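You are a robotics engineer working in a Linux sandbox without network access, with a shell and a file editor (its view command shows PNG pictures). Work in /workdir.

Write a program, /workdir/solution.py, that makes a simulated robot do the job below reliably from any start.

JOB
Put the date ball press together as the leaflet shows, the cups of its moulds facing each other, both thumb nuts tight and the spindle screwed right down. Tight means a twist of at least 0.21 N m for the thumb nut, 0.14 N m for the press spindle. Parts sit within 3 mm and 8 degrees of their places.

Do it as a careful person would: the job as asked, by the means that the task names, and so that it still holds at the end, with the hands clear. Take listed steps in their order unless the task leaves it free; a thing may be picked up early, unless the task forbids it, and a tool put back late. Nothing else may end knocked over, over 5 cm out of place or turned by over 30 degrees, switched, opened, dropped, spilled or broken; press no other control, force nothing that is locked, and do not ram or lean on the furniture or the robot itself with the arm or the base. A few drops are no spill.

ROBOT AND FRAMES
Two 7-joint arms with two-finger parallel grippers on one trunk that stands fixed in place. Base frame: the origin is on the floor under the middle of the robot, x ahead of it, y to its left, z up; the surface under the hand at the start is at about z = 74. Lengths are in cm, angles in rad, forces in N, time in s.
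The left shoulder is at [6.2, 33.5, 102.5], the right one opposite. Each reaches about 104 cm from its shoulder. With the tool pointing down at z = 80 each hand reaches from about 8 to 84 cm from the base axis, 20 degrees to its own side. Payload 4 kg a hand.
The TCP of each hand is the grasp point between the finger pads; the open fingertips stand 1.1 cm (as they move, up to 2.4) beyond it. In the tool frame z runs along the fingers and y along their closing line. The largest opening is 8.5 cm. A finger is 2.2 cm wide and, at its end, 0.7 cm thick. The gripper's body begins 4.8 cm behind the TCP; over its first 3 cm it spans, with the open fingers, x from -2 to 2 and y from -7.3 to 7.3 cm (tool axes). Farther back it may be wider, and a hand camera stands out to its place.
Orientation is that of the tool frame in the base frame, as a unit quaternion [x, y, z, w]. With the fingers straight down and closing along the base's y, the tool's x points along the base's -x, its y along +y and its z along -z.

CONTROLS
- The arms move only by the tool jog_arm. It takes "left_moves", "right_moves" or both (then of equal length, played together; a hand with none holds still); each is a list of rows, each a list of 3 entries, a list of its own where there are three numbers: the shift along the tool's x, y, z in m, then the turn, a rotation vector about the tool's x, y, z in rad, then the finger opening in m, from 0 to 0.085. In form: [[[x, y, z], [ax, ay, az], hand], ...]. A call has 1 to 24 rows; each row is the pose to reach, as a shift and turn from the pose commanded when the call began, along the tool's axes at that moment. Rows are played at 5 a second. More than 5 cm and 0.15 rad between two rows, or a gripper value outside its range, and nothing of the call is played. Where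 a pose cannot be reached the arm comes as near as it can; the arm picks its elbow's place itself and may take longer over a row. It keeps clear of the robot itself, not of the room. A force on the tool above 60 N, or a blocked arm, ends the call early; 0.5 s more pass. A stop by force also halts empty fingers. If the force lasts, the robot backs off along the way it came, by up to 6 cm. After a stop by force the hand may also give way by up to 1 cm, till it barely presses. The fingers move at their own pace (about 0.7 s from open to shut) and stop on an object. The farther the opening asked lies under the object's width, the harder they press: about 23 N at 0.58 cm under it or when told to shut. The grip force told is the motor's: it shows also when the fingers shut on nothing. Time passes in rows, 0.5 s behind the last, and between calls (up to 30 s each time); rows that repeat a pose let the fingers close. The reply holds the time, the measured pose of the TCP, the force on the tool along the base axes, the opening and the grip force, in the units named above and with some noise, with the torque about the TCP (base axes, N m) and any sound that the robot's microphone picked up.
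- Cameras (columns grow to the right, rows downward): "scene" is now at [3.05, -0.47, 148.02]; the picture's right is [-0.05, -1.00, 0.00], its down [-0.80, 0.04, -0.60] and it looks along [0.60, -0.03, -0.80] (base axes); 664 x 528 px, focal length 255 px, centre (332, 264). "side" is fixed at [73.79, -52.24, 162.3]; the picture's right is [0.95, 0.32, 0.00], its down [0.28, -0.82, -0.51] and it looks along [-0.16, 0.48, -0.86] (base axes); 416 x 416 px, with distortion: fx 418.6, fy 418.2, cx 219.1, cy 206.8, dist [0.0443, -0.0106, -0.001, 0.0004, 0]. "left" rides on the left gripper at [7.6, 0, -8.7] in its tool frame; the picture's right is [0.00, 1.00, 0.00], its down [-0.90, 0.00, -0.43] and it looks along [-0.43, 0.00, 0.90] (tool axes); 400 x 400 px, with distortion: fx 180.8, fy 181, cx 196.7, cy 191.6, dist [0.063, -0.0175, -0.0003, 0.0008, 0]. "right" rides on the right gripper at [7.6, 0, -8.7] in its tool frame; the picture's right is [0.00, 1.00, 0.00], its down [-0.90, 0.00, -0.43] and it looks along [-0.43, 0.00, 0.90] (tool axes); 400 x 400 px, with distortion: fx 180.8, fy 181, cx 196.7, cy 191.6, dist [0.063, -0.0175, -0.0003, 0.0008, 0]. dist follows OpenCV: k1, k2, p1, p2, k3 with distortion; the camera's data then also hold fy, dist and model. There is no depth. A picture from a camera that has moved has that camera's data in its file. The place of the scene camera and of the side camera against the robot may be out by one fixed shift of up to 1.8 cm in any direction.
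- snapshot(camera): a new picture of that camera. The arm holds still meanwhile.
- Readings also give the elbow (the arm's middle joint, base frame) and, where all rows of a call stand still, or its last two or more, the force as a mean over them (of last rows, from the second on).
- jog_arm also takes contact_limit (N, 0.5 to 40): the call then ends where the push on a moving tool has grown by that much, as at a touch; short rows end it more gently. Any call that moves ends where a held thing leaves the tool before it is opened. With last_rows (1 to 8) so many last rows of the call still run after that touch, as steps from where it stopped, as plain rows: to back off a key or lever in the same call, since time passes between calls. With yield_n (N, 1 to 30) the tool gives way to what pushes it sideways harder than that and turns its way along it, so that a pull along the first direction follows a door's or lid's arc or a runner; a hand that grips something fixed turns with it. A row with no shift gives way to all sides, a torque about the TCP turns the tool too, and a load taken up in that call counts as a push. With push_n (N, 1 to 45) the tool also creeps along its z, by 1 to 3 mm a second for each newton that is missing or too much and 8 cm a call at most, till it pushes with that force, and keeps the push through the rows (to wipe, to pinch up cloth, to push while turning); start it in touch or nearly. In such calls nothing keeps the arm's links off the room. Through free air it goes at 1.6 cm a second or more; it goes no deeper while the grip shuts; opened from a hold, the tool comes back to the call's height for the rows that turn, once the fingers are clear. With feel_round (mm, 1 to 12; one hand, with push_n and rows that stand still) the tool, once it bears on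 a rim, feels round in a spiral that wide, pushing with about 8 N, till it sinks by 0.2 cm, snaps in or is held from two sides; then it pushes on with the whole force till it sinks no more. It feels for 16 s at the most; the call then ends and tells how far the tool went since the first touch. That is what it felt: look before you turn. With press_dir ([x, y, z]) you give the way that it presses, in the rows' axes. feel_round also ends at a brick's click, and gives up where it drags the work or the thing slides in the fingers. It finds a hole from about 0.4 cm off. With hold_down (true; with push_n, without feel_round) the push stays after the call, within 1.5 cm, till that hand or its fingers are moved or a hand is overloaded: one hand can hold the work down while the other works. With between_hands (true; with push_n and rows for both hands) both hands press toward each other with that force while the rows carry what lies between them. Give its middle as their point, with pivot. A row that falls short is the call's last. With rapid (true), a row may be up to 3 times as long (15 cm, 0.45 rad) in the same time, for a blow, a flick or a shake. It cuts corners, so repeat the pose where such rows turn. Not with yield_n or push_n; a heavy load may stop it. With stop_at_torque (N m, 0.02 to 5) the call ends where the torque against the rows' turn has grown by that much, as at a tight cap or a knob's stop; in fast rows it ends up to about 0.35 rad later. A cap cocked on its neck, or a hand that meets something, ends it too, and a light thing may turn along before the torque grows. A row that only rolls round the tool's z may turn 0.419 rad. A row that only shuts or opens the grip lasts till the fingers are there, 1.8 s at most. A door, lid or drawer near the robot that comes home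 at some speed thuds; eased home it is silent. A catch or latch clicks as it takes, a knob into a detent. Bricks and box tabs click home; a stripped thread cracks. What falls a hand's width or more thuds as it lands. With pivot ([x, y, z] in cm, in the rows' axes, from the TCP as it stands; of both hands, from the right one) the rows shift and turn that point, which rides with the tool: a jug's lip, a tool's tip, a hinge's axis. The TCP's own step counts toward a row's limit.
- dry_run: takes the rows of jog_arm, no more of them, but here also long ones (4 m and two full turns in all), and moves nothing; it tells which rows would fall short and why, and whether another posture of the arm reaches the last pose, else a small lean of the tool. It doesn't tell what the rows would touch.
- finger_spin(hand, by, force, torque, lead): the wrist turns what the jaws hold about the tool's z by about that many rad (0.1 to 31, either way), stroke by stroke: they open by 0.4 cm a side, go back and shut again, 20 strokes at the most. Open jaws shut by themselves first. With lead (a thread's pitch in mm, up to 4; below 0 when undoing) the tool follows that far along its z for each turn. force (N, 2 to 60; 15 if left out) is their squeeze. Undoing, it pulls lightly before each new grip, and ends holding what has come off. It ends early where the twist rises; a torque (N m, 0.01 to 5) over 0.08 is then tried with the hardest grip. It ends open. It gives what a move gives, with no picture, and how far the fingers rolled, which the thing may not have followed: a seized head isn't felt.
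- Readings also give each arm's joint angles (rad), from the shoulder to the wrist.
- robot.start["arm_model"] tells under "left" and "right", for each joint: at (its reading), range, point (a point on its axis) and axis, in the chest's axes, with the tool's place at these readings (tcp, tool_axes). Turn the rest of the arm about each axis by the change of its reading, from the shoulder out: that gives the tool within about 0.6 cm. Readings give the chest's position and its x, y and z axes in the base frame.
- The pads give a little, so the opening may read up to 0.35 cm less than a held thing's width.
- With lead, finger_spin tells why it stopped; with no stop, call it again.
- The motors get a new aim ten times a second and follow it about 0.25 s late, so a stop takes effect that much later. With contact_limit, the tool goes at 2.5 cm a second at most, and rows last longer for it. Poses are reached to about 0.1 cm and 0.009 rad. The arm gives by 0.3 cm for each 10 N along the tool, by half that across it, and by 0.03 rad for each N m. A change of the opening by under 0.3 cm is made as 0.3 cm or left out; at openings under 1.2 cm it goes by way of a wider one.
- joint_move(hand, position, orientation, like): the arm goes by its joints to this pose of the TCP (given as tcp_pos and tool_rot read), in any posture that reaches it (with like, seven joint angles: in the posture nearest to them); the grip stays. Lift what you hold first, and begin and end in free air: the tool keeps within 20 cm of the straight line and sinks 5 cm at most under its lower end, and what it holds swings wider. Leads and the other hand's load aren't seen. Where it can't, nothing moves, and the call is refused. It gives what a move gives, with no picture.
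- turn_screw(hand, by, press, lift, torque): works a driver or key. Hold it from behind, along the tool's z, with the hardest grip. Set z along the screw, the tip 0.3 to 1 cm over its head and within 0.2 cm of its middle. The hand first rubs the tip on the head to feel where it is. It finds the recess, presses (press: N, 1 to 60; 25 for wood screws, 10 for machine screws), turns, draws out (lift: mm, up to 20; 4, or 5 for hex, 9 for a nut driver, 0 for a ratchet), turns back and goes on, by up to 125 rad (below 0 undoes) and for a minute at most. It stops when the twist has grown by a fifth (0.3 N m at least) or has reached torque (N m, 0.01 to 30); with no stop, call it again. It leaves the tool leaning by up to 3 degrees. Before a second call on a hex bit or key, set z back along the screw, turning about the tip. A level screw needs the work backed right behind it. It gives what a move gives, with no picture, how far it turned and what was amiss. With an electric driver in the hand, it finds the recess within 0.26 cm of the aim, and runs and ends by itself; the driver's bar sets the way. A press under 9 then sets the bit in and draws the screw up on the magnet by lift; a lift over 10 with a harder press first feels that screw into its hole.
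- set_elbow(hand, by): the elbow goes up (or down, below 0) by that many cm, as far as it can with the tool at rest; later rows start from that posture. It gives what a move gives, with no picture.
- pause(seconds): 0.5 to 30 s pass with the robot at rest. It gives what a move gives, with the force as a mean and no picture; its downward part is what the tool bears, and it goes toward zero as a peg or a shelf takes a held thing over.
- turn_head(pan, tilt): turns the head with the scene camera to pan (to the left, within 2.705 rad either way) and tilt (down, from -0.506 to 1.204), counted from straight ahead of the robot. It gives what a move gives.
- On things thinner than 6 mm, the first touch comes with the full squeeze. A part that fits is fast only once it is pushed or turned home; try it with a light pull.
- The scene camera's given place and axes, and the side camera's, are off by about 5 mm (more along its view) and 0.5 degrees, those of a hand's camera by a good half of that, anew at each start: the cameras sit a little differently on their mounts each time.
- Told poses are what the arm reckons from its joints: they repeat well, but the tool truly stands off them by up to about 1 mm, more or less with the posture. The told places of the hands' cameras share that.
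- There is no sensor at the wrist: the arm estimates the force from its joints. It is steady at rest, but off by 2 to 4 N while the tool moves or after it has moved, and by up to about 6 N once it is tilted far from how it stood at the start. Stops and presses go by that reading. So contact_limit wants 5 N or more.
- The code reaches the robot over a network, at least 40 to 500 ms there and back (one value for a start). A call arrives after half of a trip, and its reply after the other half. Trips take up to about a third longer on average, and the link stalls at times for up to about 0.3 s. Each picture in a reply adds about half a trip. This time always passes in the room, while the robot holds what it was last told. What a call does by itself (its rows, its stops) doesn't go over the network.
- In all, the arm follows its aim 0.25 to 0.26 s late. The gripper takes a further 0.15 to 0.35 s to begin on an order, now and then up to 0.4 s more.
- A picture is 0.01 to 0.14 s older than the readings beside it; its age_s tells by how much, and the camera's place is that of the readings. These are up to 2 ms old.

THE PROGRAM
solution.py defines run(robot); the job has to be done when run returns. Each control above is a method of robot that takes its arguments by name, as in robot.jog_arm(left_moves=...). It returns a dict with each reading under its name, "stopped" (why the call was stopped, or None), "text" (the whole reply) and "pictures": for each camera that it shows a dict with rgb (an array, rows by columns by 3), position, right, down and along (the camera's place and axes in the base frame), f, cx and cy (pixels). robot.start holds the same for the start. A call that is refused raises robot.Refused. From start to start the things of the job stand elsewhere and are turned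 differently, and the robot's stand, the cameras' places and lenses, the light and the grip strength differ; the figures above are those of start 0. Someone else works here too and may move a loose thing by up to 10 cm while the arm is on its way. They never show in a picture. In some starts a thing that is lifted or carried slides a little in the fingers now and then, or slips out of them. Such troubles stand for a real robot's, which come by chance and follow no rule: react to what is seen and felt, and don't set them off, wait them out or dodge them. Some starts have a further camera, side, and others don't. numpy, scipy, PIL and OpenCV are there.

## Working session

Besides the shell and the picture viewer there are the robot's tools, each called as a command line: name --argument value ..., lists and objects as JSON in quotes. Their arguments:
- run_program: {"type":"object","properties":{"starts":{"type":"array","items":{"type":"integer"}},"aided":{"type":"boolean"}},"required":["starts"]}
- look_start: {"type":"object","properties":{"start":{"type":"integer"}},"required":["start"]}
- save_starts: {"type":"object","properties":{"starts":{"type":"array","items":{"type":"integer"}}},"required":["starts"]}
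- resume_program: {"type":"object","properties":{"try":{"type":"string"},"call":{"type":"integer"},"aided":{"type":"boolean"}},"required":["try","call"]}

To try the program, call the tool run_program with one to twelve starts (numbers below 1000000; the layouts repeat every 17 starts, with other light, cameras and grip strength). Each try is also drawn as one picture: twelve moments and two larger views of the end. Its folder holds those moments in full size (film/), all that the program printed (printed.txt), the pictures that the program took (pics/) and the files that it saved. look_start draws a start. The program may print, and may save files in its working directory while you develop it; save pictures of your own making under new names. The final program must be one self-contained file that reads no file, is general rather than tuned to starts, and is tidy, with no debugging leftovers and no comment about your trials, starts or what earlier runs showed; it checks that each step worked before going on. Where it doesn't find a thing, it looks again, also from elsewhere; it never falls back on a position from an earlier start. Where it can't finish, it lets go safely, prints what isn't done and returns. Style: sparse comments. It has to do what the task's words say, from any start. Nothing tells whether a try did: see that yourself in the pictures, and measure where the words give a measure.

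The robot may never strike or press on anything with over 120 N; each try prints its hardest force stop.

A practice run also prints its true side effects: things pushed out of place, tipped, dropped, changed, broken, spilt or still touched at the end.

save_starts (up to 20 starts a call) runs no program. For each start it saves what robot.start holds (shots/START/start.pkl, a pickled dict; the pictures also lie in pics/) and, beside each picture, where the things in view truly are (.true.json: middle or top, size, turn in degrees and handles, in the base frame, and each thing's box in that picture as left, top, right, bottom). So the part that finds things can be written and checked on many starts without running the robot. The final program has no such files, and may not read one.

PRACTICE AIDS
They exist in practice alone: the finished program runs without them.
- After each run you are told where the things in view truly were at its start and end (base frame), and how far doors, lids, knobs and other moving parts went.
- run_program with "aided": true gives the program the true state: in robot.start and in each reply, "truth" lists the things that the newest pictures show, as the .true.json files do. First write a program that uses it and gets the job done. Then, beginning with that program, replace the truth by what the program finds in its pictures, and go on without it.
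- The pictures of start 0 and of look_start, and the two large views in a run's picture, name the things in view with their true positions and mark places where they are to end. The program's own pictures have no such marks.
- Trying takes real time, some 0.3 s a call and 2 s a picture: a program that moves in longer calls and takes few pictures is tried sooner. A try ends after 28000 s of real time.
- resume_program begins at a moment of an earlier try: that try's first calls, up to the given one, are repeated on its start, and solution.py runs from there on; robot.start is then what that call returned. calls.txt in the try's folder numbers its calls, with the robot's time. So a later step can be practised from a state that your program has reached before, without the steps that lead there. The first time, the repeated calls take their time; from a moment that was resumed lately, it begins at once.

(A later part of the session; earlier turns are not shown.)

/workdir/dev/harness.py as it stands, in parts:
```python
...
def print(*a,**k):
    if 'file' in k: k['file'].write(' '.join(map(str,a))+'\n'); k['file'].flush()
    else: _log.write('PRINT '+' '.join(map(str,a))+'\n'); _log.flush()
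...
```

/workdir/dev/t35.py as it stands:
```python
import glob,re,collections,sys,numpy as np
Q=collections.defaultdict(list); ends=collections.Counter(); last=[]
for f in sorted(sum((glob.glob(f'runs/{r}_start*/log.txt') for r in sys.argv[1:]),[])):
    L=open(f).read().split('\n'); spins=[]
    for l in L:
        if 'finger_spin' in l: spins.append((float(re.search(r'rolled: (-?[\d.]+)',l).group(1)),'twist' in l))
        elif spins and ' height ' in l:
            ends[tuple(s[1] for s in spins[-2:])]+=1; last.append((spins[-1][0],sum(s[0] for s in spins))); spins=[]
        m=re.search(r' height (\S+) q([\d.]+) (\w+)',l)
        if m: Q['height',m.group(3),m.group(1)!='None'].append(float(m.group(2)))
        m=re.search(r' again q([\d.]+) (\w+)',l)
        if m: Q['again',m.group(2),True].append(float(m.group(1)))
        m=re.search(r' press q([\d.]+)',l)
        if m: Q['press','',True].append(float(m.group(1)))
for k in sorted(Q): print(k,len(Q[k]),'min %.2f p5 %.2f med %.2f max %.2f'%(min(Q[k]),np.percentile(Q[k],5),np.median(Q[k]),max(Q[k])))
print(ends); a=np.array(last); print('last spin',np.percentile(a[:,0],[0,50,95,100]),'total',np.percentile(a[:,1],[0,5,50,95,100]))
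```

```bash
cd /workdir && cat dev/src/e_arm.py
```

```text
# ---------------------------------------------------------------- the arms

def flipped(q, first):
    """The same arm pose with three successive joints in their other solution."""
    q = np.array(q)
    q[first:first + 3] = q[first] + np.pi, -q[first + 1], q[first + 2] + np.pi
    return q


class Chain:
    """Kinematics of one arm."""

    def __init__(self, model, chest):
        self.zero = np.array(model["at"])
        self.low, self.high = np.array(model["range"]).T
        self.points = chest(model["point"])
        self.axes = unit(np.array(model["axis"]) @ chest.R.T)
        self.tool = chest @ Pose(model["tcp"], Rotation.from_matrix(np.array(model["tool_axes"]).T).as_matrix())
        self.shoulder = self.points[1]
        self.hand_length = np.linalg.norm(self.points[5] - self.tool.p)
        self.span = np.linalg.norm(self.points[3] - self.shoulder) + np.linalg.norm(self.points[5] - self.points[3])

    def forward(self, q):
        """The tool's pose and the joints' points and axes."""
        turns = turn(self.axes * (q - self.zero)[:, None])
        R, p, points, axes = np.eye(3), np.zeros(3), [], []
        for point, axis, M in zip(self.points, self.axes, turns):
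            points.append(R @ point + p)
            axes.append(R @ axis)
            R = R @ M
            p = points[-1] - R @ point
        return Pose(p, R) @ self.tool, np.array(points), np.array(axes)

    def solve(self, pose, q, free=(0, 1, 2, 3, 4, 5, 6)):
        q, free, weight = np.array(q, float), list(free), np.array([1, 1, 1, 30, 30, 30]) / 30
        for _ in range(40):
            tool, points, axes = self.forward(q)
            error = tool.step_to(pose) * weight
            if np.abs(error).max() < 1e-3:
                return q
            J = (np.c_[np.cross(axes, tool.p - points), axes] * weight).T[:, free]
            step = J.T @ np.linalg.solve(J @ J.T + 1e-4 * np.eye(6), error)
            q[free] += step / max(1.0, np.abs(step).max() / 0.5)
        return None

    def margin(self, q):
        return float(np.minimum(q - self.low, self.high - q).min())

    def in_reach(self, pose):
        return 27 < np.linalg.norm(pose.p - pose.axis * self.hand_length - self.shoulder) < self.span - 0.9

    def follow(self, q, poses):
        """The least room that the joints keep while the tool goes straight through the poses."""
        room, at = self.margin(q), self.forward(q)[0]
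        for pose in poses:
            step = at.step_to(pose)
            n = int(max(np.linalg.norm(step[:3]) / 6, np.linalg.norm(step[3:]) / 0.4)) + 1
            for i in range(1, n + 1):
                q = self.solve(at.nudged(step * i / n), q)
                if q is None:
                    return -1.0
                room = min(room, self.margin(q))
            at = pose
        return room

    def postures(self, poses, near, least):
        """Joint angles with the elbow up for the first pose from which the others can be reached, best first."""
        if not all(map(self.in_reach, poses)):
            return []
        wrist = poses[0].p - poses[0].axis * self.hand_length - self.shoulder
        swing = np.arctan2(wrist[1], wrist[0]) * self.axes[0, 2]
        found = []
        for swivel in (-0.6, -1.1, -0.1):
            q = self.solve(poses[0], [swing + 0.3, 0.7, swivel, 1.4, 0.4, 1.0, near[6]], (0, 1, 3, 4, 5, 6))
            if q is None or q[1] < 0:
                continue
            variants = [q, flipped(q, 4)]
            if near[1] < 0:
                variants += [flipped(v, 0) for v in variants]
            for v in variants:
                v = (v + np.pi) % (2 * np.pi) - np.pi
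                room = self.follow(v, poses[1:]) if self.margin(v) > least and abs(v[4]) < 2.3 else 0.0
                if room > least:
                    merit = min(room, 0.35) * 8 - abs(swivel + 0.6) - 0.2 * np.abs(v - near).sum() - 5 * (v[1] < 0)
                    found.append((merit, room, v))
            if near[1] > 0 and any(f[1] > 0.35 for f in found):
                break
        return [f[2] for f in sorted(found, key=lambda f: -f[0])]


class Link:
    """Passes calls to the robot and keeps the latest readings."""

    def __init__(self, robot):
        self.robot, self.readings = robot, dict(robot.start)

    def __call__(self, control, **arguments):
        try:
            reply = getattr(self.robot, control)(**arguments)
        except self.robot.Refused as refusal:
            raise OutOfReach(f"{control} was refused: {refusal}") from refusal
        self.readings.update(reply)
        return reply


CRUISE = 93.0


class Arm:
    def __init__(self, link, side, scene):
        self.link, self.side, self.scene, self.sign = link, side, scene, 1 if side == "left" else -1
        chest = Pose(link.readings["chest position"], np.array(link.readings["chest axes"]).T)
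        self.chain, self.camera = Chain(link.readings["arm_model"][side], chest), Camera()
        self.opening = 8.5
        self.load, self.can_mount, self.held_gap = None, False, 0.0
        self.taken, self.hold, self.hung, self.sightings = Pose(), Pose(), UP, []

    def reading(self, name):
        return self.link.readings[f"{self.side}_{name}"]

    @property
    def pose(self):
        return Pose(self.reading("tcp_pos"), Rotation.from_quat(self.reading("tool_rot")).as_matrix())

    @property
    def gap(self):
        return self.reading("finger_gap")

    @property
    def joints(self):
        return np.array(self.reading("joint angles"))

    @property
    def carried(self):
        return self.pose @ self.hold

    def body(self, pose):
        solids = hand_solids(round(max(self.gap, self.opening), 1))
        return moved(np.vstack([solids, moved(self.load.shape.solids, self.hold)]) if self.load else solids, pose)

    def lowest(self, pose):
        return corners(self.body(pose))[:, 2].min()

    def act(self, control, **arguments):
        """Makes a call and notices if the load has got away."""
        reply = self.link(control, **arguments)
        if self.load and self.opening == 0 and ("left the tool" in (reply["stopped"] or "") or self.gap < 0.5 * self.held_gap):
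            thing = self.let_go()
            thing.pose, thing.upset = thing.resting(thing.pose.p, thing.pose.R, TABLE), True
            raise Trouble(f"the {thing.kind} slipped out of the fingers")
        return reply

    def jog(self, shifts, **options):
        """Plays shifts and turns, given along the base axes."""
        R = self.pose.R
        rows = [[(s[:3] @ R / 100).tolist(), (s[3:] @ R).tolist(), self.opening / 100] for s in np.asarray(shifts, float)]
        return self.act("jog_arm", **{f"{self.side}_moves": rows}, **options)

    def stand(self, rows=2, **options):
        return self.jog(np.zeros((rows, 6)), **options)

    def glide(self, goal, stride=3.5, limit=None):
        """Goes straight to a pose; with a limit (N) it stops at a touch, and tells so."""
        step = self.pose.step_to(goal)
        n = int(max(np.linalg.norm(step[:3]) / stride, np.linalg.norm(step[3:]) / 0.13)) + 1
        if n > 22:
            return self.glide(self.pose.nudged(step * 21 / n), stride, limit) or self.glide(goal, stride, limit)
        shares = np.minimum(np.arange(1, n + 3) / n, 1)
        stopped = self.jog(shares[:, None] * step, **({"contact_limit": limit} if limit else {}))["stopped"]
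        if stopped and not limit:
            raise Trouble(f"the {self.side} arm was stopped: {stopped}")
        rest = self.pose.step_to(goal)
        if not stopped and (np.linalg.norm(rest[:3]) > 1.5 or np.linalg.norm(rest[3:]) > 0.1):
            raise OutOfReach(f"the {self.side} arm fell short")
        return bool(stopped)

    def adjust(self, goal):
        for _ in range(3):
            if np.abs(self.pose.step_to(goal) * [1, 1, 0.3, 8, 8, 8]).max() > 0.04:
                self.glide(goal, 1.0)

    def lower(self, distance):
        return self.glide(self.pose + -distance * UP, 0.2, limit=6)

    def feel_round(self, radius, push):
        self.stand(4, push_n=push, feel_round=radius, press_dir=(-self.pose.R[2]).tolist())

    def way_up(self, pose, margin=0.0):
        """Poses that lead from this one to where the hand and its load pass over everything."""
        rise = max(CRUISE + margin - self.lowest(pose), 0)
        straight = max((h for h in np.linspace(0, rise, 9) if self.chain.in_reach(pose + (h + 1) * UP)), default=0)
        top, inward = pose + rise * UP, unit((self.chain.shoulder - pose.p) * [1, 1, 0])
        for _ in range(25):
            if top.p[0] > 70 - 2 * margin or not self.chain.in_reach(top + 3 * UP) and top.p[0] > 40:
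                top += inward
        return [pose + straight * UP, top]

    def is_clear(self, goal):
        start = self.pose
        step = start.step_to(goal)
        n = int(np.linalg.norm(step[:3]) / 2 + np.linalg.norm(step[3:]) / 0.15) + 2
        rooms = [min(self.scene.room(self.body(start.nudged(step * share)))) for share in np.linspace(0, 1, n)]
        return min(rooms) > min(2.0, rooms[0] - 0.1, rooms[-1] - 0.1)

    def follow(self, route):
        for pose, after in zip(route, route[1:] + [None]):
            if after is None or self.pose.distance(pose) > 0.5 < pose.distance(after):
                self.glide(pose)

    def swing(self, q, splits=2):
        """Goes by the joints to a posture; a way that would sag too much is made in two, with a raised middle."""
        goal = self.chain.forward(q)[0]
        try:
            stopped = self.act("joint_move", hand=self.side, position=goal.p.tolist(), like=q.tolist(),
                               orientation=Rotation.from_matrix(goal.R).as_quat().tolist())["stopped"]
        except OutOfReach:
            half = self.chain.forward((self.joints + q) / 2)[0]
            middle = self.chain.solve(half + max(CRUISE + 6 - self.lowest(half), 0) * UP, (self.joints + q) / 2)
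            if middle is None or not splits:
                raise
            self.swing(middle, splits - 1)
            return self.swing(q, splits - 1)
        if stopped:
            raise Trouble(f"the {self.side} arm was stopped: {stopped}")

    def way_over(self, goal):
        return self.way_up(self.pose) + self.way_up(goal)[::-1] + [goal]

    def travel(self, goal, *then):
        """Goes through free air to a pose, in a posture from which the later poses can be reached."""
        for route in ([goal], self.way_over(goal)) if self.is_clear(goal) else (self.way_over(goal),):
            if self.joints[1] > 0 and self.chain.follow(self.joints, route + list(then)) > 0.15:
                with suppress(OutOfReach):
                    return self.follow(route)
                break
        top, *down = self.way_up(goal, 4.0)[::-1] + [goal]
        postures = self.chain.postures([top, *down, *then], self.joints, 0.07)
        with suppress(OutOfReach):
            self.follow(self.way_up(self.pose, 4.0))
        for q in postures[:3] if self.lowest(self.pose) > CRUISE - 3 else ():
            with suppress(OutOfReach):
                self.swing(q)
                return self.follow(down)
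        raise OutOfReach(f"the {self.side} arm finds no way there")

    def can_glide(self, goal, *then):
        """Whether the poses can be reached without a change of posture."""
        return self.joints[1] > 0 and self.chain.follow(self.joints, self.way_over(goal) + list(then)) > 0.25

    def can_go(self, goal, *then):
        return bool(self.chain.postures(self.way_up(goal, 4.0)[::-1] + [goal, *then], self.joints, 0.15))

    def park(self):
        spot = Pose([36, 42 * self.sign, 102], pointing_down(rad(60) * self.sign))
        if self.pose.distance(spot) > 3:
            self.travel(spot)

    def open(self, opening):
        if abs(opening - self.opening) > 0.05:
            self.opening = opening
            self.stand(1)

    def shut(self):
        self.opening = 0.0
        self.stand(3)
        return self.gap

    def take(self, thing, grasp):
        """Notes that the fingers have the thing, which the pads have centred and squared."""
        grip = grasp.grip
        frame = self.pose.inverse @ thing.pose @ grip.frame
        normal = Y - frame.axis * frame.axis[1] if grip.is_round else frame.R[:, 1] * np.sign(frame.R[1, 1])
        frame = Pose(frame.p * [1, 0, 1], turn_between(normal, Y) @ frame.R)
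        self.load, self.can_mount, self.held_gap = thing, grasp.direct, self.gap
        self.taken = self.hold = frame if thing.kind == "spring" else frame @ grip.frame.inverse
        self.hung, self.sightings = -self.pose.R[2] * [1, 0, 1], []
        self.scene.things.remove(thing)

    def let_go(self):
        thing, self.load = self.load, None
        thing.pose = self.carried
        self.scene.things.append(thing)
        return thing

    def look(self):
        """A picture; with a load, its pose in the hand is measured anew."""
        view = View(self.link("snapshot", camera=self.side)["pictures"][self.side], self.camera, self.pose, self.gap)
        if self.load:
            self.measure_hold(view)
            view.hand = np.vstack([view.hand, grown(moved(self.load.shape.solids, self.carried), 0.25)])
        return view

    def measure_hold(self, view):
        tool, kind, taken = view.tool, self.load.kind, self.taken
        ray = unit((taken.p - tool.inverse(view.eye.p)) * [1, 0, 1])
        across = np.cross(Y, ray)
        if kind in PLATES:
            turns = [tipped(pitch) @ taken.R for pitch in range(-10, 11, 4)]
            shifts = grid(steps(-0.3, 0.3, 0.15), [0], np.arange(-0.2, 1.3, 0.2))
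            stiffness = trust([0.2, 0.03, 0.05, 0.002, 0.1, 0.004], tool.R)
        else:
            turns = spun(np.eye(3), 0, 60 if kind == "spindle" else 1, 10)
            turns, shifts = [taken.R @ R for R in turns], steps(-0.8, 0.8, 0.06)[:, None] * across
            stiffness = trust([0.5, 0.05, 0.002, 0.002, 0.002, 0.002], tool.R @ np.c_[across, Y, ray])
        guesses = [tool @ Pose(taken.p, R) for R in turns]
        quality, pose = settle(self.load.outline, guesses, shifts @ tool.R.T, [view], NOTHING, stiffness)[0]
        self.sightings = self.sightings[-2:] + [(quality, tool.inverse @ pose)]
        if kind in PLATES:
            self.hold = max(enumerate(self.sightings), key=lambda s: s[1][0] + 0.15 * s[0])[1][1]
        else:
            # One view shows only the shift across its ray; a part slides the way it has been hanging.
            shift = np.median([(hold.p - taken.p) @ across for _, hold in self.sightings])
            down = max(self.hung, -tool.R[2] * [1, 0, 1], key=lambda way: shift * way @ across)
            has_slid = abs(shift) > 0.22 and np.sign(shift) * down @ across > 0.35
            self.hold = taken + (down * shift / (down @ across) if has_slid else 0)
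        if abs(self.gap - self.held_gap) > 0.35 or max(quality for quality, _ in self.sightings) < 0.15:
            self.can_mount = False

    def yaw_over(self, point):
        """The hand's easiest yaw over a point."""
        away = point - self.chain.shoulder
        return np.arctan2(away[1], away[0]) + self.sign * 0.4

    def aim_at(self, target, distance, sideways=0.0, yaw=None, pitch=0.0):
        """Goes where the camera has the target in the free half of its picture, and looks."""
        easy = self.yaw_over(target)
        yaw = easy if yaw is None else yaw
        options = grid([0, 2, 4, 7, 11], range(0, 51, 10), [0, 0.5, 1] if yaw != easy else [0])
        for farther, lean, swing in sorted(options, key=lambda option: option @ [1, 1 / 6, 12]):
            R = pointing_down(yaw + swing * (easy - yaw), pitch - rad(lean))
            pose = Pose(target - R @ (np.array([7.6, sideways, -8.7]) + unit([-0.22, 0, 1]) * (distance + farther)), R)
            if self.chain.in_reach(pose + 2 * UP) and min(self.scene.room(self.body(pose))) > 2.5 and self.can_go(pose):
                self.travel(pose)
                return self.look()
        raise OutOfReach(f"the {self.side} camera cannot be brought there")
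```

```bash
cd /workdir && cat > solution.py <<'EOF'
import numpy as np
def run(robot):
    def nuts():
        r = robot.snapshot(camera='scene')
        return [(np.round(o['centre'],2).tolist(), o['yaw']) for o in r.get('truth', []) if o['name']=='thumb nut' and o['centre'][2]>84]
    def spin(**k):
        r = robot.finger_spin(hand='right', lead=1.25, **k)
        print(k, 't', r['time'], 'rolled', r['fingers rolled'], 'strokes', r.get('strokes'), 'M', r['right_moment'], r['stopped'], nuts())
    print(robot.start['time'], nuts())
    spin(by=1.0, force=15, torque=0.405)
    spin(by=1.0, force=15, torque=0.27)
    spin(by=1.0, force=60, torque=0.27)
    spin(by=1.0, force=60, torque=0.33)
    spin(by=1.0, force=60, torque=0.405)
    r = robot.jog_arm(right_moves=[[[0,0,0],[0,0,0],0]]*5)
    print('shut', r['right_moment'], r['right_gripper_force'], r['right_finger_gap'])
    for i in range(8):
        r = robot.jog_arm(right_moves=[[[0,0,0],[0,0,0.02],0]]*3)
        print('turn', r['right_moment'], r['right_finger_gap'], nuts())
EOF
```

```text
(no output)
```

resume_program --try "032_start87" --call 315 --aided true

```text
start 87: the program ran to its end; ended at 867 s after 28 calls; force stops 0; side effects: press nut1 is still touched; picture: runs/033_start87/film.png
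truly, at the start (base frame, cm): press base middle [68.0, 1.9, 80.1], turned -140.0 degrees; lower mould middle [45.8, 29.4, 75.6], turned -113.0 degrees; upper mould middle [63.7, 28.4, 76.2], turned -89.0 degrees; bridge bar middle [57.8, 26.7, 76.1], turned 96.0 degrees; coil spring middle [72.0, -14.7, 75.2], turned -41.0 degrees; coil spring middle [69.4, -27.4, 76.2], turned 42.0 degrees; thumb nut middle [67.8, -20.1, 75.7], turned 121.0 degrees; thumb nut middle [64.2, -25.6, 75.7], turned -74.0 degrees; press spindle middle [57.7, -23.0, 78.3], turned 85.0 degrees; peg board middle [65.2, -23.7, 75.6], turned -95.0 degrees; mould board middle [63.4, 28.4, 74.5], turned -89.0 degrees
truly, at the end (base frame, cm): press base middle [48.2, -0.1, 80.1], turned 177.0 degrees; lower mould middle [48.3, -0.1, 76.9], turned 177.0 degrees; upper mould middle [48.3, 0.0, 81.6], turned -3.0 degrees; bridge bar middle [48.2, -0.1, 84.9], turned 177.0 degrees; coil spring middle [56.1, -0.5, 79.2], turned -34.0 degrees; coil spring middle [40.5, 0.3, 79.2], turned 49.0 degrees; thumb nut middle [67.8, -20.1, 75.7], turned 121.0 degrees; thumb nut middle [40.5, 0.3, 85.9], turned -136.0 degrees; press spindle middle [57.7, -23.0, 78.3], turned 85.0 degrees; peg board middle [65.2, -23.7, 75.6], turned -95.0 degrees; mould board middle [63.4, 28.4, 74.5], turned -89.0 degrees
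775.5 [([40.5, 0.3, 85.9], -133.0)]
{'by': 1.0, 'force': 15, 'torque': 0.405} t 782.7 rolled 0.995 strokes 1 M [0.18, 0.49, -0.01] None [([40.5, 0.3, 85.9], -134.0)]
{'by': 1.0, 'force': 15, 'torque': 0.27} t 797.8 rolled 0.995 strokes 2 M [0.02, 0.12, 0.05] None [([40.5, 0.3, 85.9], -135.0)]
{'by': 1.0, 'force': 60, 'torque': 0.27} t 812.0 rolled 0.192 strokes 2 M [0.06, 0.36, 0.03] the twist at the wrist rose to the torque asked for [([40.5, 0.3, 85.9], -135.0)]
{'by': 1.0, 'force': 60, 'torque': 0.33} t 837.3 rolled 0.995 strokes 3 M [0.03, 0.29, 0.06] None [([40.5, 0.3, 85.9], -135.0)]
{'by': 1.0, 'force': 60, 'torque': 0.405} t 854.1 rolled 0.995 strokes 2 M [-0.01, 0.22, 0.09] None [([40.5, 0.3, 85.9], -136.0)]
shut [-0.03, 0.34, -0.16] 24.3 2.63
turn [-0.07, 0.17, 0.06] 2.63 [([40.5, 0.3, 85.9], -135.0)]
turn [-0.18, 0.04, -0.03] 2.59 [([40.5, 0.3, 85.9], -135.0)]
turn [-0.15, 0.16, 0.1] 2.59 [([40.5, 0.3, 85.9], -135.0)]
turn [-0.13, 0.26, 0.11] 2.59 [([40.5, 0.3, 85.9], -135.0)]
turn [-0.16, 0.2, 0.28] 2.59 [([40.5, 0.3, 85.9], -135.0)]
turn [0.06, 0.26, 0.34] 2.59 [([40.5, 0.3, 85.9], -136.0)]
turn [-0.06, 0.22, 0.23] 2.63 [([40.5, 0.3, 85.9], -136.0)]
turn [0.15, 0.37, 0.08] 2.63 [([40.5, 0.3, 85.9], -136.0)]
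```

```bash
cd /workdir && python3 dev/t35.py 028 030 031 032; cat dev/ed.py; cat dev/build.sh
```

```text
('again', 'bar', True) 74 min 0.55 p5 0.73 med 0.87 max 0.95
('again', 'base', True) 48 min 0.46 p5 0.59 med 0.83 max 0.93
('again', 'lower', True) 65 min 0.90 p5 0.95 med 0.98 max 0.99
('again', 'nut', True) 130 min 0.33 p5 0.61 med 0.78 max 0.93
('again', 'spindle', True) 48 min 0.32 p5 0.42 med 0.60 max 0.75
('again', 'spring', True) 111 min 0.38 p5 0.46 med 0.65 max 0.84
('again', 'upper', True) 58 min 0.93 p5 0.94 med 0.96 max 0.98
('height', 'bar', False) 3 min 0.14 p5 0.16 med 0.38 max 0.38
('height', 'bar', True) 48 min 0.53 p5 0.57 med 0.69 max 0.76
('height', 'lower', False) 5 min 0.11 p5 0.11 med 0.12 max 0.14
('height', 'lower', True) 48 min 0.83 p5 0.90 med 0.95 max 0.97
('height', 'nut', False) 9 min 0.00 p5 0.00 med 0.00 max 0.00
('height', 'nut', True) 186 min 0.43 p5 0.72 med 0.82 max 0.92
('height', 'spindle', False) 11 min 0.01 p5 0.01 med 0.01 max 0.02
('height', 'spindle', True) 90 min 0.54 p5 0.62 med 0.72 max 0.84
('height', 'spring', False) 3 min 0.29 p5 0.29 med 0.29 max 0.30
('height', 'spring', True) 96 min 0.46 p5 0.49 med 0.58 max 0.78
('height', 'upper', False) 5 min 0.03 p5 0.03 med 0.04 max 0.07
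('height', 'upper', True) 48 min 0.76 p5 0.79 med 0.85 max 0.94
('press', '', True) 552 min 0.37 p5 0.56 med 0.70 max 0.90
Counter({(True, True): 119, (True, False): 19})
last spin [0.017 0.035 0.995 0.995] total [37.07  37.193 38.03  39.2   46.285]
A,B,C,D,E,F,G=[f'/workdir/dev/src/{n}.py' for n in('a_geom','b_shapes','c_vision','d_scene','e_arm','f_grasp','g_job')]
def sub(f,a,b,n=1):
    s=open(f).read(); assert s.count(a)>=1,(f,a); assert n==0 or s.count(a)==1,('many',f,a); open(f,'w').write(s.replace(a,b))
def between(f,a,b,new):
    s=open(f).read(); i=s.index(a); j=s.index(b,i) if b else len(s); open(f,'w').write(s[:i]+new+s[j:])
#!/bin/bash
cd /workdir; cat dev/src/[a-g]_*.py > solution.py
for extra in "$@"; do cat dev/$extra.py >> solution.py; done
cd tmp; python3 -c "exec(open('/workdir/solution.py').read())" && wc -l ../solution.py
```

```bash
cd /workdir && cat dev/src/a_geom.py dev/src/b_shapes.py
```

```text
"""Assembles the date ball press. Lengths are in cm, in the base frame unless named otherwise."""
from contextlib import suppress
from functools import cached_property, lru_cache
from typing import NamedTuple

import cv2
import numpy as np
from scipy import ndimage
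from scipy.linalg import block_diag
from scipy.spatial.transform import Rotation

X, Y, UP = np.eye(3)
TABLE = 74.0
rad = np.radians


class Trouble(Exception):
    """A step went wrong; it may be tried again."""


class OutOfReach(Trouble):
    """An arm could not make a move."""


class Lost(Exception):
    """A thing is nowhere to be seen."""


# ---------------------------------------------------------------- geometry

def unit(v):
    v = np.asarray(v, float)
    return v / np.maximum(np.linalg.norm(v, axis=-1, keepdims=True), 1e-12)


def turn(w):
    return Rotation.from_rotvec(w).as_matrix()


def turn_between(a, b):
    axis = np.cross(a, b)
    if np.linalg.norm(axis) < 1e-9:
        axis = np.cross(a, X if abs(a[0]) < 0.9 else Y)
    return turn(unit(axis) * angle(a, b))


def ramp(value, zero, one):
    return np.clip((value - zero) / (one - zero), 0, 1)


def steps(first, last, spacing):
    """The middles of equal pieces of an interval."""
    n = max(1, round(abs(last - first) / spacing))
    return first + (np.arange(n) + 0.5) * (last - first) / n


def grid(*ranges):
    return np.stack(np.meshgrid(*ranges, indexing="ij"), -1).reshape(-1, len(ranges)).astype(float)


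def angle(a, b):
    return float(np.arccos(np.clip(unit(a) @ unit(b), -1, 1)))


def wrapped(yaw):
    """The least turn that has the same effect on a thing whose two ends are alike."""
    return (yaw + np.pi / 2) % np.pi - np.pi / 2


def heading(yaw):
    return np.array([np.cos(yaw), np.sin(yaw), 0.0])


def pointing_down(yaw, pitch=0.0):
    """Tool axes; the camera looks along the yaw, and a positive pitch raises it."""
    return turn(yaw * UP) @ np.diag([-1.0, 1.0, -1.0]) @ turn(pitch * Y)


class Pose:
    def __init__(self, p=(0, 0, 0), R=np.eye(3)):
        self.p, self.R = np.array(p, float), np.array(R, float)

    def __call__(self, points):
        return np.asarray(points, float) @ self.R.T + self.p

    def __matmul__(self, other):
        return Pose(self(other.p), self.R @ other.R)

    def __add__(self, shift):
        return Pose(self.p + shift, self.R)

    def back(self, distance):
        return self + -distance * self.axis

    @property
    def inverse(self):
        return Pose(-self.R.T @ self.p, self.R.T)

    @property
    def axis(self):
        return self.R[:, 2]

    @property
    def yaw(self):
        return float(np.arctan2(self.R[1, 0], self.R[0, 0]))

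    @property
    def tilt(self):
        return angle(self.axis, UP)

    def nudged(self, step):
        return Pose(self.p + step[:3], turn(step[3:]) @ self.R)

    def step_to(self, other):
        return np.r_[other.p - self.p, Rotation.from_matrix(other.R @ self.R.T).as_rotvec()]

    def distance(self, other):
        return float(np.linalg.norm(other.p - self.p))


def level(x, y, z, yaw=0.0):
    return Pose([x, y, z], turn(yaw * UP))


# ---------------------------------------------------------------- shapes

# A solid is a row: middle (3), axes (9), half sizes (3), and 1 for a cylinder about its z or 0 for a box.
def solid(middle, size, is_round=False, R=np.eye(3)):
    return np.r_[middle, np.ravel(R), np.asarray(size) / 2, is_round][None]


def moved(solids, pose):
    axes = (pose.R @ solids[:, 3:12].reshape(-1, 3, 3)).reshape(-1, 9)
    return np.c_[pose(solids[:, :3]), axes, solids[:, 12:]]


def grown(solids, by):
    return solids + np.r_[np.zeros(12), by * np.ones(3), 0]


def corners(solids):
    box = grid([-1, 0, 1], [-1, 0, 1], [-1, 1])
    disc = np.c_[unit(box[:, :2]), box[:, 2]]
    local = np.where(solids[:, 15, None, None] > 0, disc, box) * solids[:, None, 12:15]
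    return (local @ solids[:, 3:12].reshape(-1, 3, 3).transpose(0, 2, 1) + solids[:, None, :3]).reshape(-1, 3)


def within(points, solids):
    """The points in the frame of each solid: solids by points by 3."""
    return (points[None] - solids[:, None, :3]) @ solids[:, 3:12].reshape(-1, 3, 3)


def distances(points, solids):
    """Signed distance from each point to the nearest solid."""
    local, is_round = within(points, solids), solids[:, 15] > 0
    out = np.abs(local) - solids[:, None, 12:15]
    out[is_round, :, 0] = np.hypot(local[is_round, :, 0], local[is_round, :, 1]) - solids[is_round, 12:13]
    out[is_round, :, 1] = -1e3
    return (np.linalg.norm(np.maximum(out, 0), axis=2) + np.minimum(out.max(2), 0)).min(0, initial=1e3)


def hidden(points, eye, solids):
    """Which points lie behind a solid, seen from the eye."""
    start, half, is_round = within(eye[None], solids), solids[:, None, 12:15], solids[:, 15] > 0
    ray = within(points, solids) - start + 1e-9
    near, far = (-np.sign(ray) * half - start) / ray, (np.sign(ray) * half - start) / ray
    near, far = near.max(2), far.min(2)
    s, d = start[is_round, :, :2], ray[is_round, :, :2]
    a, b = (d * d).sum(2), (s * d).sum(2)
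    root = np.sqrt(np.maximum(b * b - a * ((s * s).sum(2) - half[is_round, :, 0] ** 2), 0))
    near[is_round] = np.maximum(near[is_round], (-b - root) / a)
    far[is_round] = np.minimum(far[is_round], (-b + root) / a)
    return (np.maximum(near, 0) < np.minimum(far, 1)).any(0)


COLOURS = GREY, BRASS, ORANGE, GREEN, WOOD, BLACK, SPECK = range(7)


class Shape:
    """Solids, edge points (place, tangent, outward, radius of a rounded edge, weight) and coloured skin points."""

    def __init__(self, spacing=0.5, coiled=False):
        self.spacing, self.coiled = spacing, coiled
        self.solids, self.cores = np.zeros((0, 16)), np.zeros((0, 16))
        self.edges, self.skin = np.zeros((0, 11)), np.zeros((0, 4))

    def _edge(self, points, tangents, weight, outward=(0, 0, 0), radius=0.0):
        rows = np.zeros((len(points), 11))
        rows[:, :3], rows[:, 3:6], rows[:, 6:] = points, unit(tangents), [*outward, radius, weight]
        self.edges = np.vstack([self.edges, rows])

    def _body(self, body, skin, colour, shrink=0.06):
        self.solids, self.cores = np.vstack([self.solids, body]), np.vstack([self.cores, grown(body, np.negative(shrink))])
        if colour is not None:
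            self.skin = np.vstack([self.skin, np.c_[skin, np.full(len(skin), colour)]])
        return self

    def line(self, a, b, weight=1.0, outward=(0, 0, 0), radius=0.0):
        a, b = np.array(a, float), np.array(b, float)
        along = steps(0, 1, self.spacing / np.linalg.norm(b - a))
        for r in {radius, -radius}:
            self._edge(a + along[:, None] * (b - a), b - a, weight, outward, r)
        return self

    def ring(self, x, z, diameter, weight=1.0, y=0.0, lobes=0.0, wire=0.0):
        t = steps(0, 2 * np.pi, min(2 * min(self.spacing, 0.5) / diameter, 0.4))
        r = diameter / 2 + lobes * (np.cos(6 * t) - 1)
        points = np.c_[x + r * np.cos(t), y + r * np.sin(t), np.full(len(t), z)]
        for radius in {wire, -wire}:
            self._edge(points, np.roll(points, -1, 0) - np.roll(points, 1, 0), weight, radius=radius)
        return self

    def box(self, length, width, low, high, colour, rounding=0.0, under=0.3):
        middle, size, skin = np.array([0, 0, (low + high) / 2]), np.array([length, width, high - low]), []
        for k, axis in enumerate(np.eye(3)):
            for corner in grid(*[[0] if i == k else [-1, 1] for i in range(3)]):
                ends = [middle + (corner + end * axis) * (size / 2 - rounding) for end in (-1, 1)]
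                self.line(*ends, 1.0 if corner[2] > 0 else under, unit(corner) * (rounding > 0), rounding)
            skin.append(middle + grid(*[[-s / 2, s / 2] if i == k else steps(-s / 2, s / 2, 2.5 * self.spacing)
                                        for i, s in enumerate(size)]))
        return self._body(solid(middle, size), np.vstack(skin), colour, 0.06 + rounding / 3)

    def cylinder(self, x, low, high, diameter, colour, top=1.0, side=1.0, bottom=1.0, y=0.0, lobes=0.0):
        r = diameter / 2 - lobes
        self.ring(x, high, diameter, top, y, lobes).ring(x, low, diameter, bottom, y, lobes)
        self.line([x, y, low], [x, y, high], side, radius=r)
        t, z = grid(steps(0, 2 * np.pi, 0.8), np.r_[low, steps(low, high, 1.2), high]).T
        reach = np.where((z == low) | (z == high), 0.68 * r, r - lobes)
        body = solid([x, y, (low + high) / 2], [diameter, diameter, high - low], True)
        return self._body(body, np.c_[x + reach * np.cos(t), y + reach * np.sin(t), z], colour, [0.06 + 2 * lobes] * 2 + [0.06 + lobes])

    def add(self, other, pose):
        e = other.edges
        edges = np.c_[pose(e[:, :3]), e[:, 3:6] @ pose.R.T, e[:, 6:9] @ pose.R.T, e[:, 9], e[:, 10] * (not other.coiled)]
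        self.edges = np.vstack([self.edges, edges])
        self.skin = np.vstack([self.skin, np.c_[pose(other.skin[:, :3]), other.skin[:, 3]]])
        self.solids = np.vstack([self.solids, moved(other.solids, pose)])
        self.cores = np.vstack([self.cores, moved(other.cores, pose)])
        return self

    def depth(self, R):
        """How far the shape reaches below its origin when turned by R."""
        return float(-(np.vstack([self.edges[:, :3], corners(self.solids)]) @ R[2]).min())


POST, STUD_TOP, SHOULDER, PLATE = 7.8, 12.3, 9.8, 1.8


def base_shape():
    shape = Shape(0.7).box(22, 10, 0, PLATE, GREEN, rounding=0.3, under=1.0)
    for x in (-POST, POST):
        shape.cylinder(x, PLATE, SHOULDER, 1.2, None, top=0.3, side=0.2, bottom=0.0)
        shape.cylinder(x, SHOULDER, STUD_TOP, 0.8, None, top=0.6, side=0.6, bottom=0.0)
    return shape


def plate_shape(width, thickness, hole, colour, cups=0):
    """A mould or the bar; cups is the side (1 top, -1 underside) that has them."""
    shape = Shape(0.7).box(18.8, width, -thickness / 2, thickness / 2, colour)
    for x, side in grid([-POST, POST], [-1, 1]):
        shape.ring(x, side * thickness / 2, hole)
    for x in (-4, 0, 4) if cups else ():
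        shape.ring(x, cups * thickness / 2, 3.4)
    return shape


def spring_shape():
    shape = Shape(0.3, coiled=True).cylinder(0, -1.2, 1.2, 1.75, SPECK, top=0.6, side=0.3, bottom=0.6)
    for z in steps(-1.1, 1.1, 0.25):
        shape.ring(0, z, 1.75)
    return shape.ring(0, 1.2, 1.25, 0.6).ring(0, -1.2, 1.25, 0.6)


def spring_outline():
    shape = Shape(0.2).cylinder(0, -1.0, 1.0, 1.45, GREY, top=0, side=0, bottom=0)
    return shape.line(-1.09 * UP, 1.09 * UP, 0.35, radius=0.91).ring(0, -1.09, 1.6, wire=0.11).ring(0, 1.09, 1.6, wire=0.11)


def nut_shape():
    shape = Shape(0.35).cylinder(0, -0.5, 0.5, 2.8, BRASS, side=0.7, bottom=0.7)
    return shape.cylinder(0, -1.0, -0.5, 1.6, BRASS, top=0.2).ring(0, 0.5, 0.85, 0.7).ring(0, -1.0, 0.85, 0.7)


def spindle_shape():
    shape = Shape(0.45).cylinder(0, -0.7, 0.7, 4.6, BLACK, top=0.8, side=0.5, bottom=0.8, lobes=0.16)
    shape.cylinder(0, -1.3, -0.7, 1.9, BLACK, top=0.0, side=0.5, bottom=0.5)
    return shape.cylinder(0, -5.9, -1.3, 1.0, GREY, top=0.0, side=1.5)


def peg_board_shape():
    shape = Shape(1.2).box(25, 17, 0, 1, WOOD).add(HOLDER, level(-7.5, 0, 0))
    for y in (-4, 4):
        shape.cylinder(8, 1, 2.2, 0.9, None, top=0.3, side=0.0, bottom=0.0, y=y)
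    return shape


def leaflet_shape():
    sheet = Shape(1.5).box(29.7, 42, -0.4, 0, GREY, under=0.0)
    return Shape().add(sheet, Pose([7.1, 0, 13.3], turn(-rad(62) * Y)))


HOLDER = Shape(0.35).cylinder(0, 1, 3.2, 3.1, WOOD, top=0.7, side=0.3, bottom=0.2).ring(0, 3.2, 1.2, 2.0)
SHAPES = {
    "leaflet": leaflet_shape(),
    "mould board": Shape(1.2).box(25, 22, 0, 1, WOOD),
    "peg board": peg_board_shape(),
    "holder": HOLDER,
    "base": base_shape(),
    "lower mould": plate_shape(5, 2.2, 1.33, GREY, cups=1),
    "upper mould": plate_shape(5, 2.2, 1.33, ORANGE, cups=-1).cylinder(0, 1.1, 1.4, 2.4, GREY, side=0, bottom=0),
    "bar": plate_shape(3, 1.2, 0.9, GREY).cylinder(0, 0.6, 1.6, 2.4, BRASS, side=0.5, bottom=0.3).ring(0, 1.6, 1.15, 0.5),
    "spindle": spindle_shape(),
    "nut": nut_shape(),
    "spring": spring_shape(),
}
# A spring is found by its coils, but checked by its outline.
OUTLINES = {**SHAPES, "spring": spring_outline()}


def tip_length(gap):
    return -3.25 + np.sqrt(5.7 ** 2 - (gap / 2 - 0.52) ** 2)


@lru_cache(maxsize=64)
def hand_solids(gap):
    """In the tool frame: twelve solids of the fingers and palm, then the body, camera and wrist."""
    inner, tip = gap / 2, tip_length(gap)
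    rows = []
    for side in (-1, 1):
        for depth, y0, y1, z0, z1 in ((2.2, inner, inner + 0.75, tip - 0.8, tip),
                                      (2.2, inner, inner + 1.3, tip - 3.8, tip - 0.8),
                                      (2.6, inner + 0.3, inner + 2.0, tip - 5.0, tip - 3.6),
                                      (2.6, inner + 1.0, inner + 3.0, tip - 9.0, tip - 4.3)):
            rows.append(solid([0, side * (y0 + y1) / 2, (z0 + z1) / 2], [depth, y1 - y0, z1 - z0]))
        a, b = np.array([0, side * 1.3, -7.5]), np.array([0, side * (inner + 0.7), tip - 4.4])
        rows.append(solid((a + b) / 2, [3.9, 1.3, np.linalg.norm(b - a)], R=turn_between(UP, b - a)))
    rows += [solid([0, 0, -6.3], [1.8, 4.4, 3]),
             solid([0, 0, -7.7], [4, 8.6, 4.6]),
             solid([0, 0, -12.5], [7.6, 7.6, 9], True),
             solid([-4.5, 0, -10.15], [2.2, 3.5, 4.5]),
             solid([3, 0, -15], [9, 9, 4]),
             solid([0, 0, -27], [9.4, 9.4, 20], True),
             solid([7.97, 0, -9.9], [2.3, 2.3, 3.1], R=turn(-0.46 * Y))]
    return np.vstack(rows)
```

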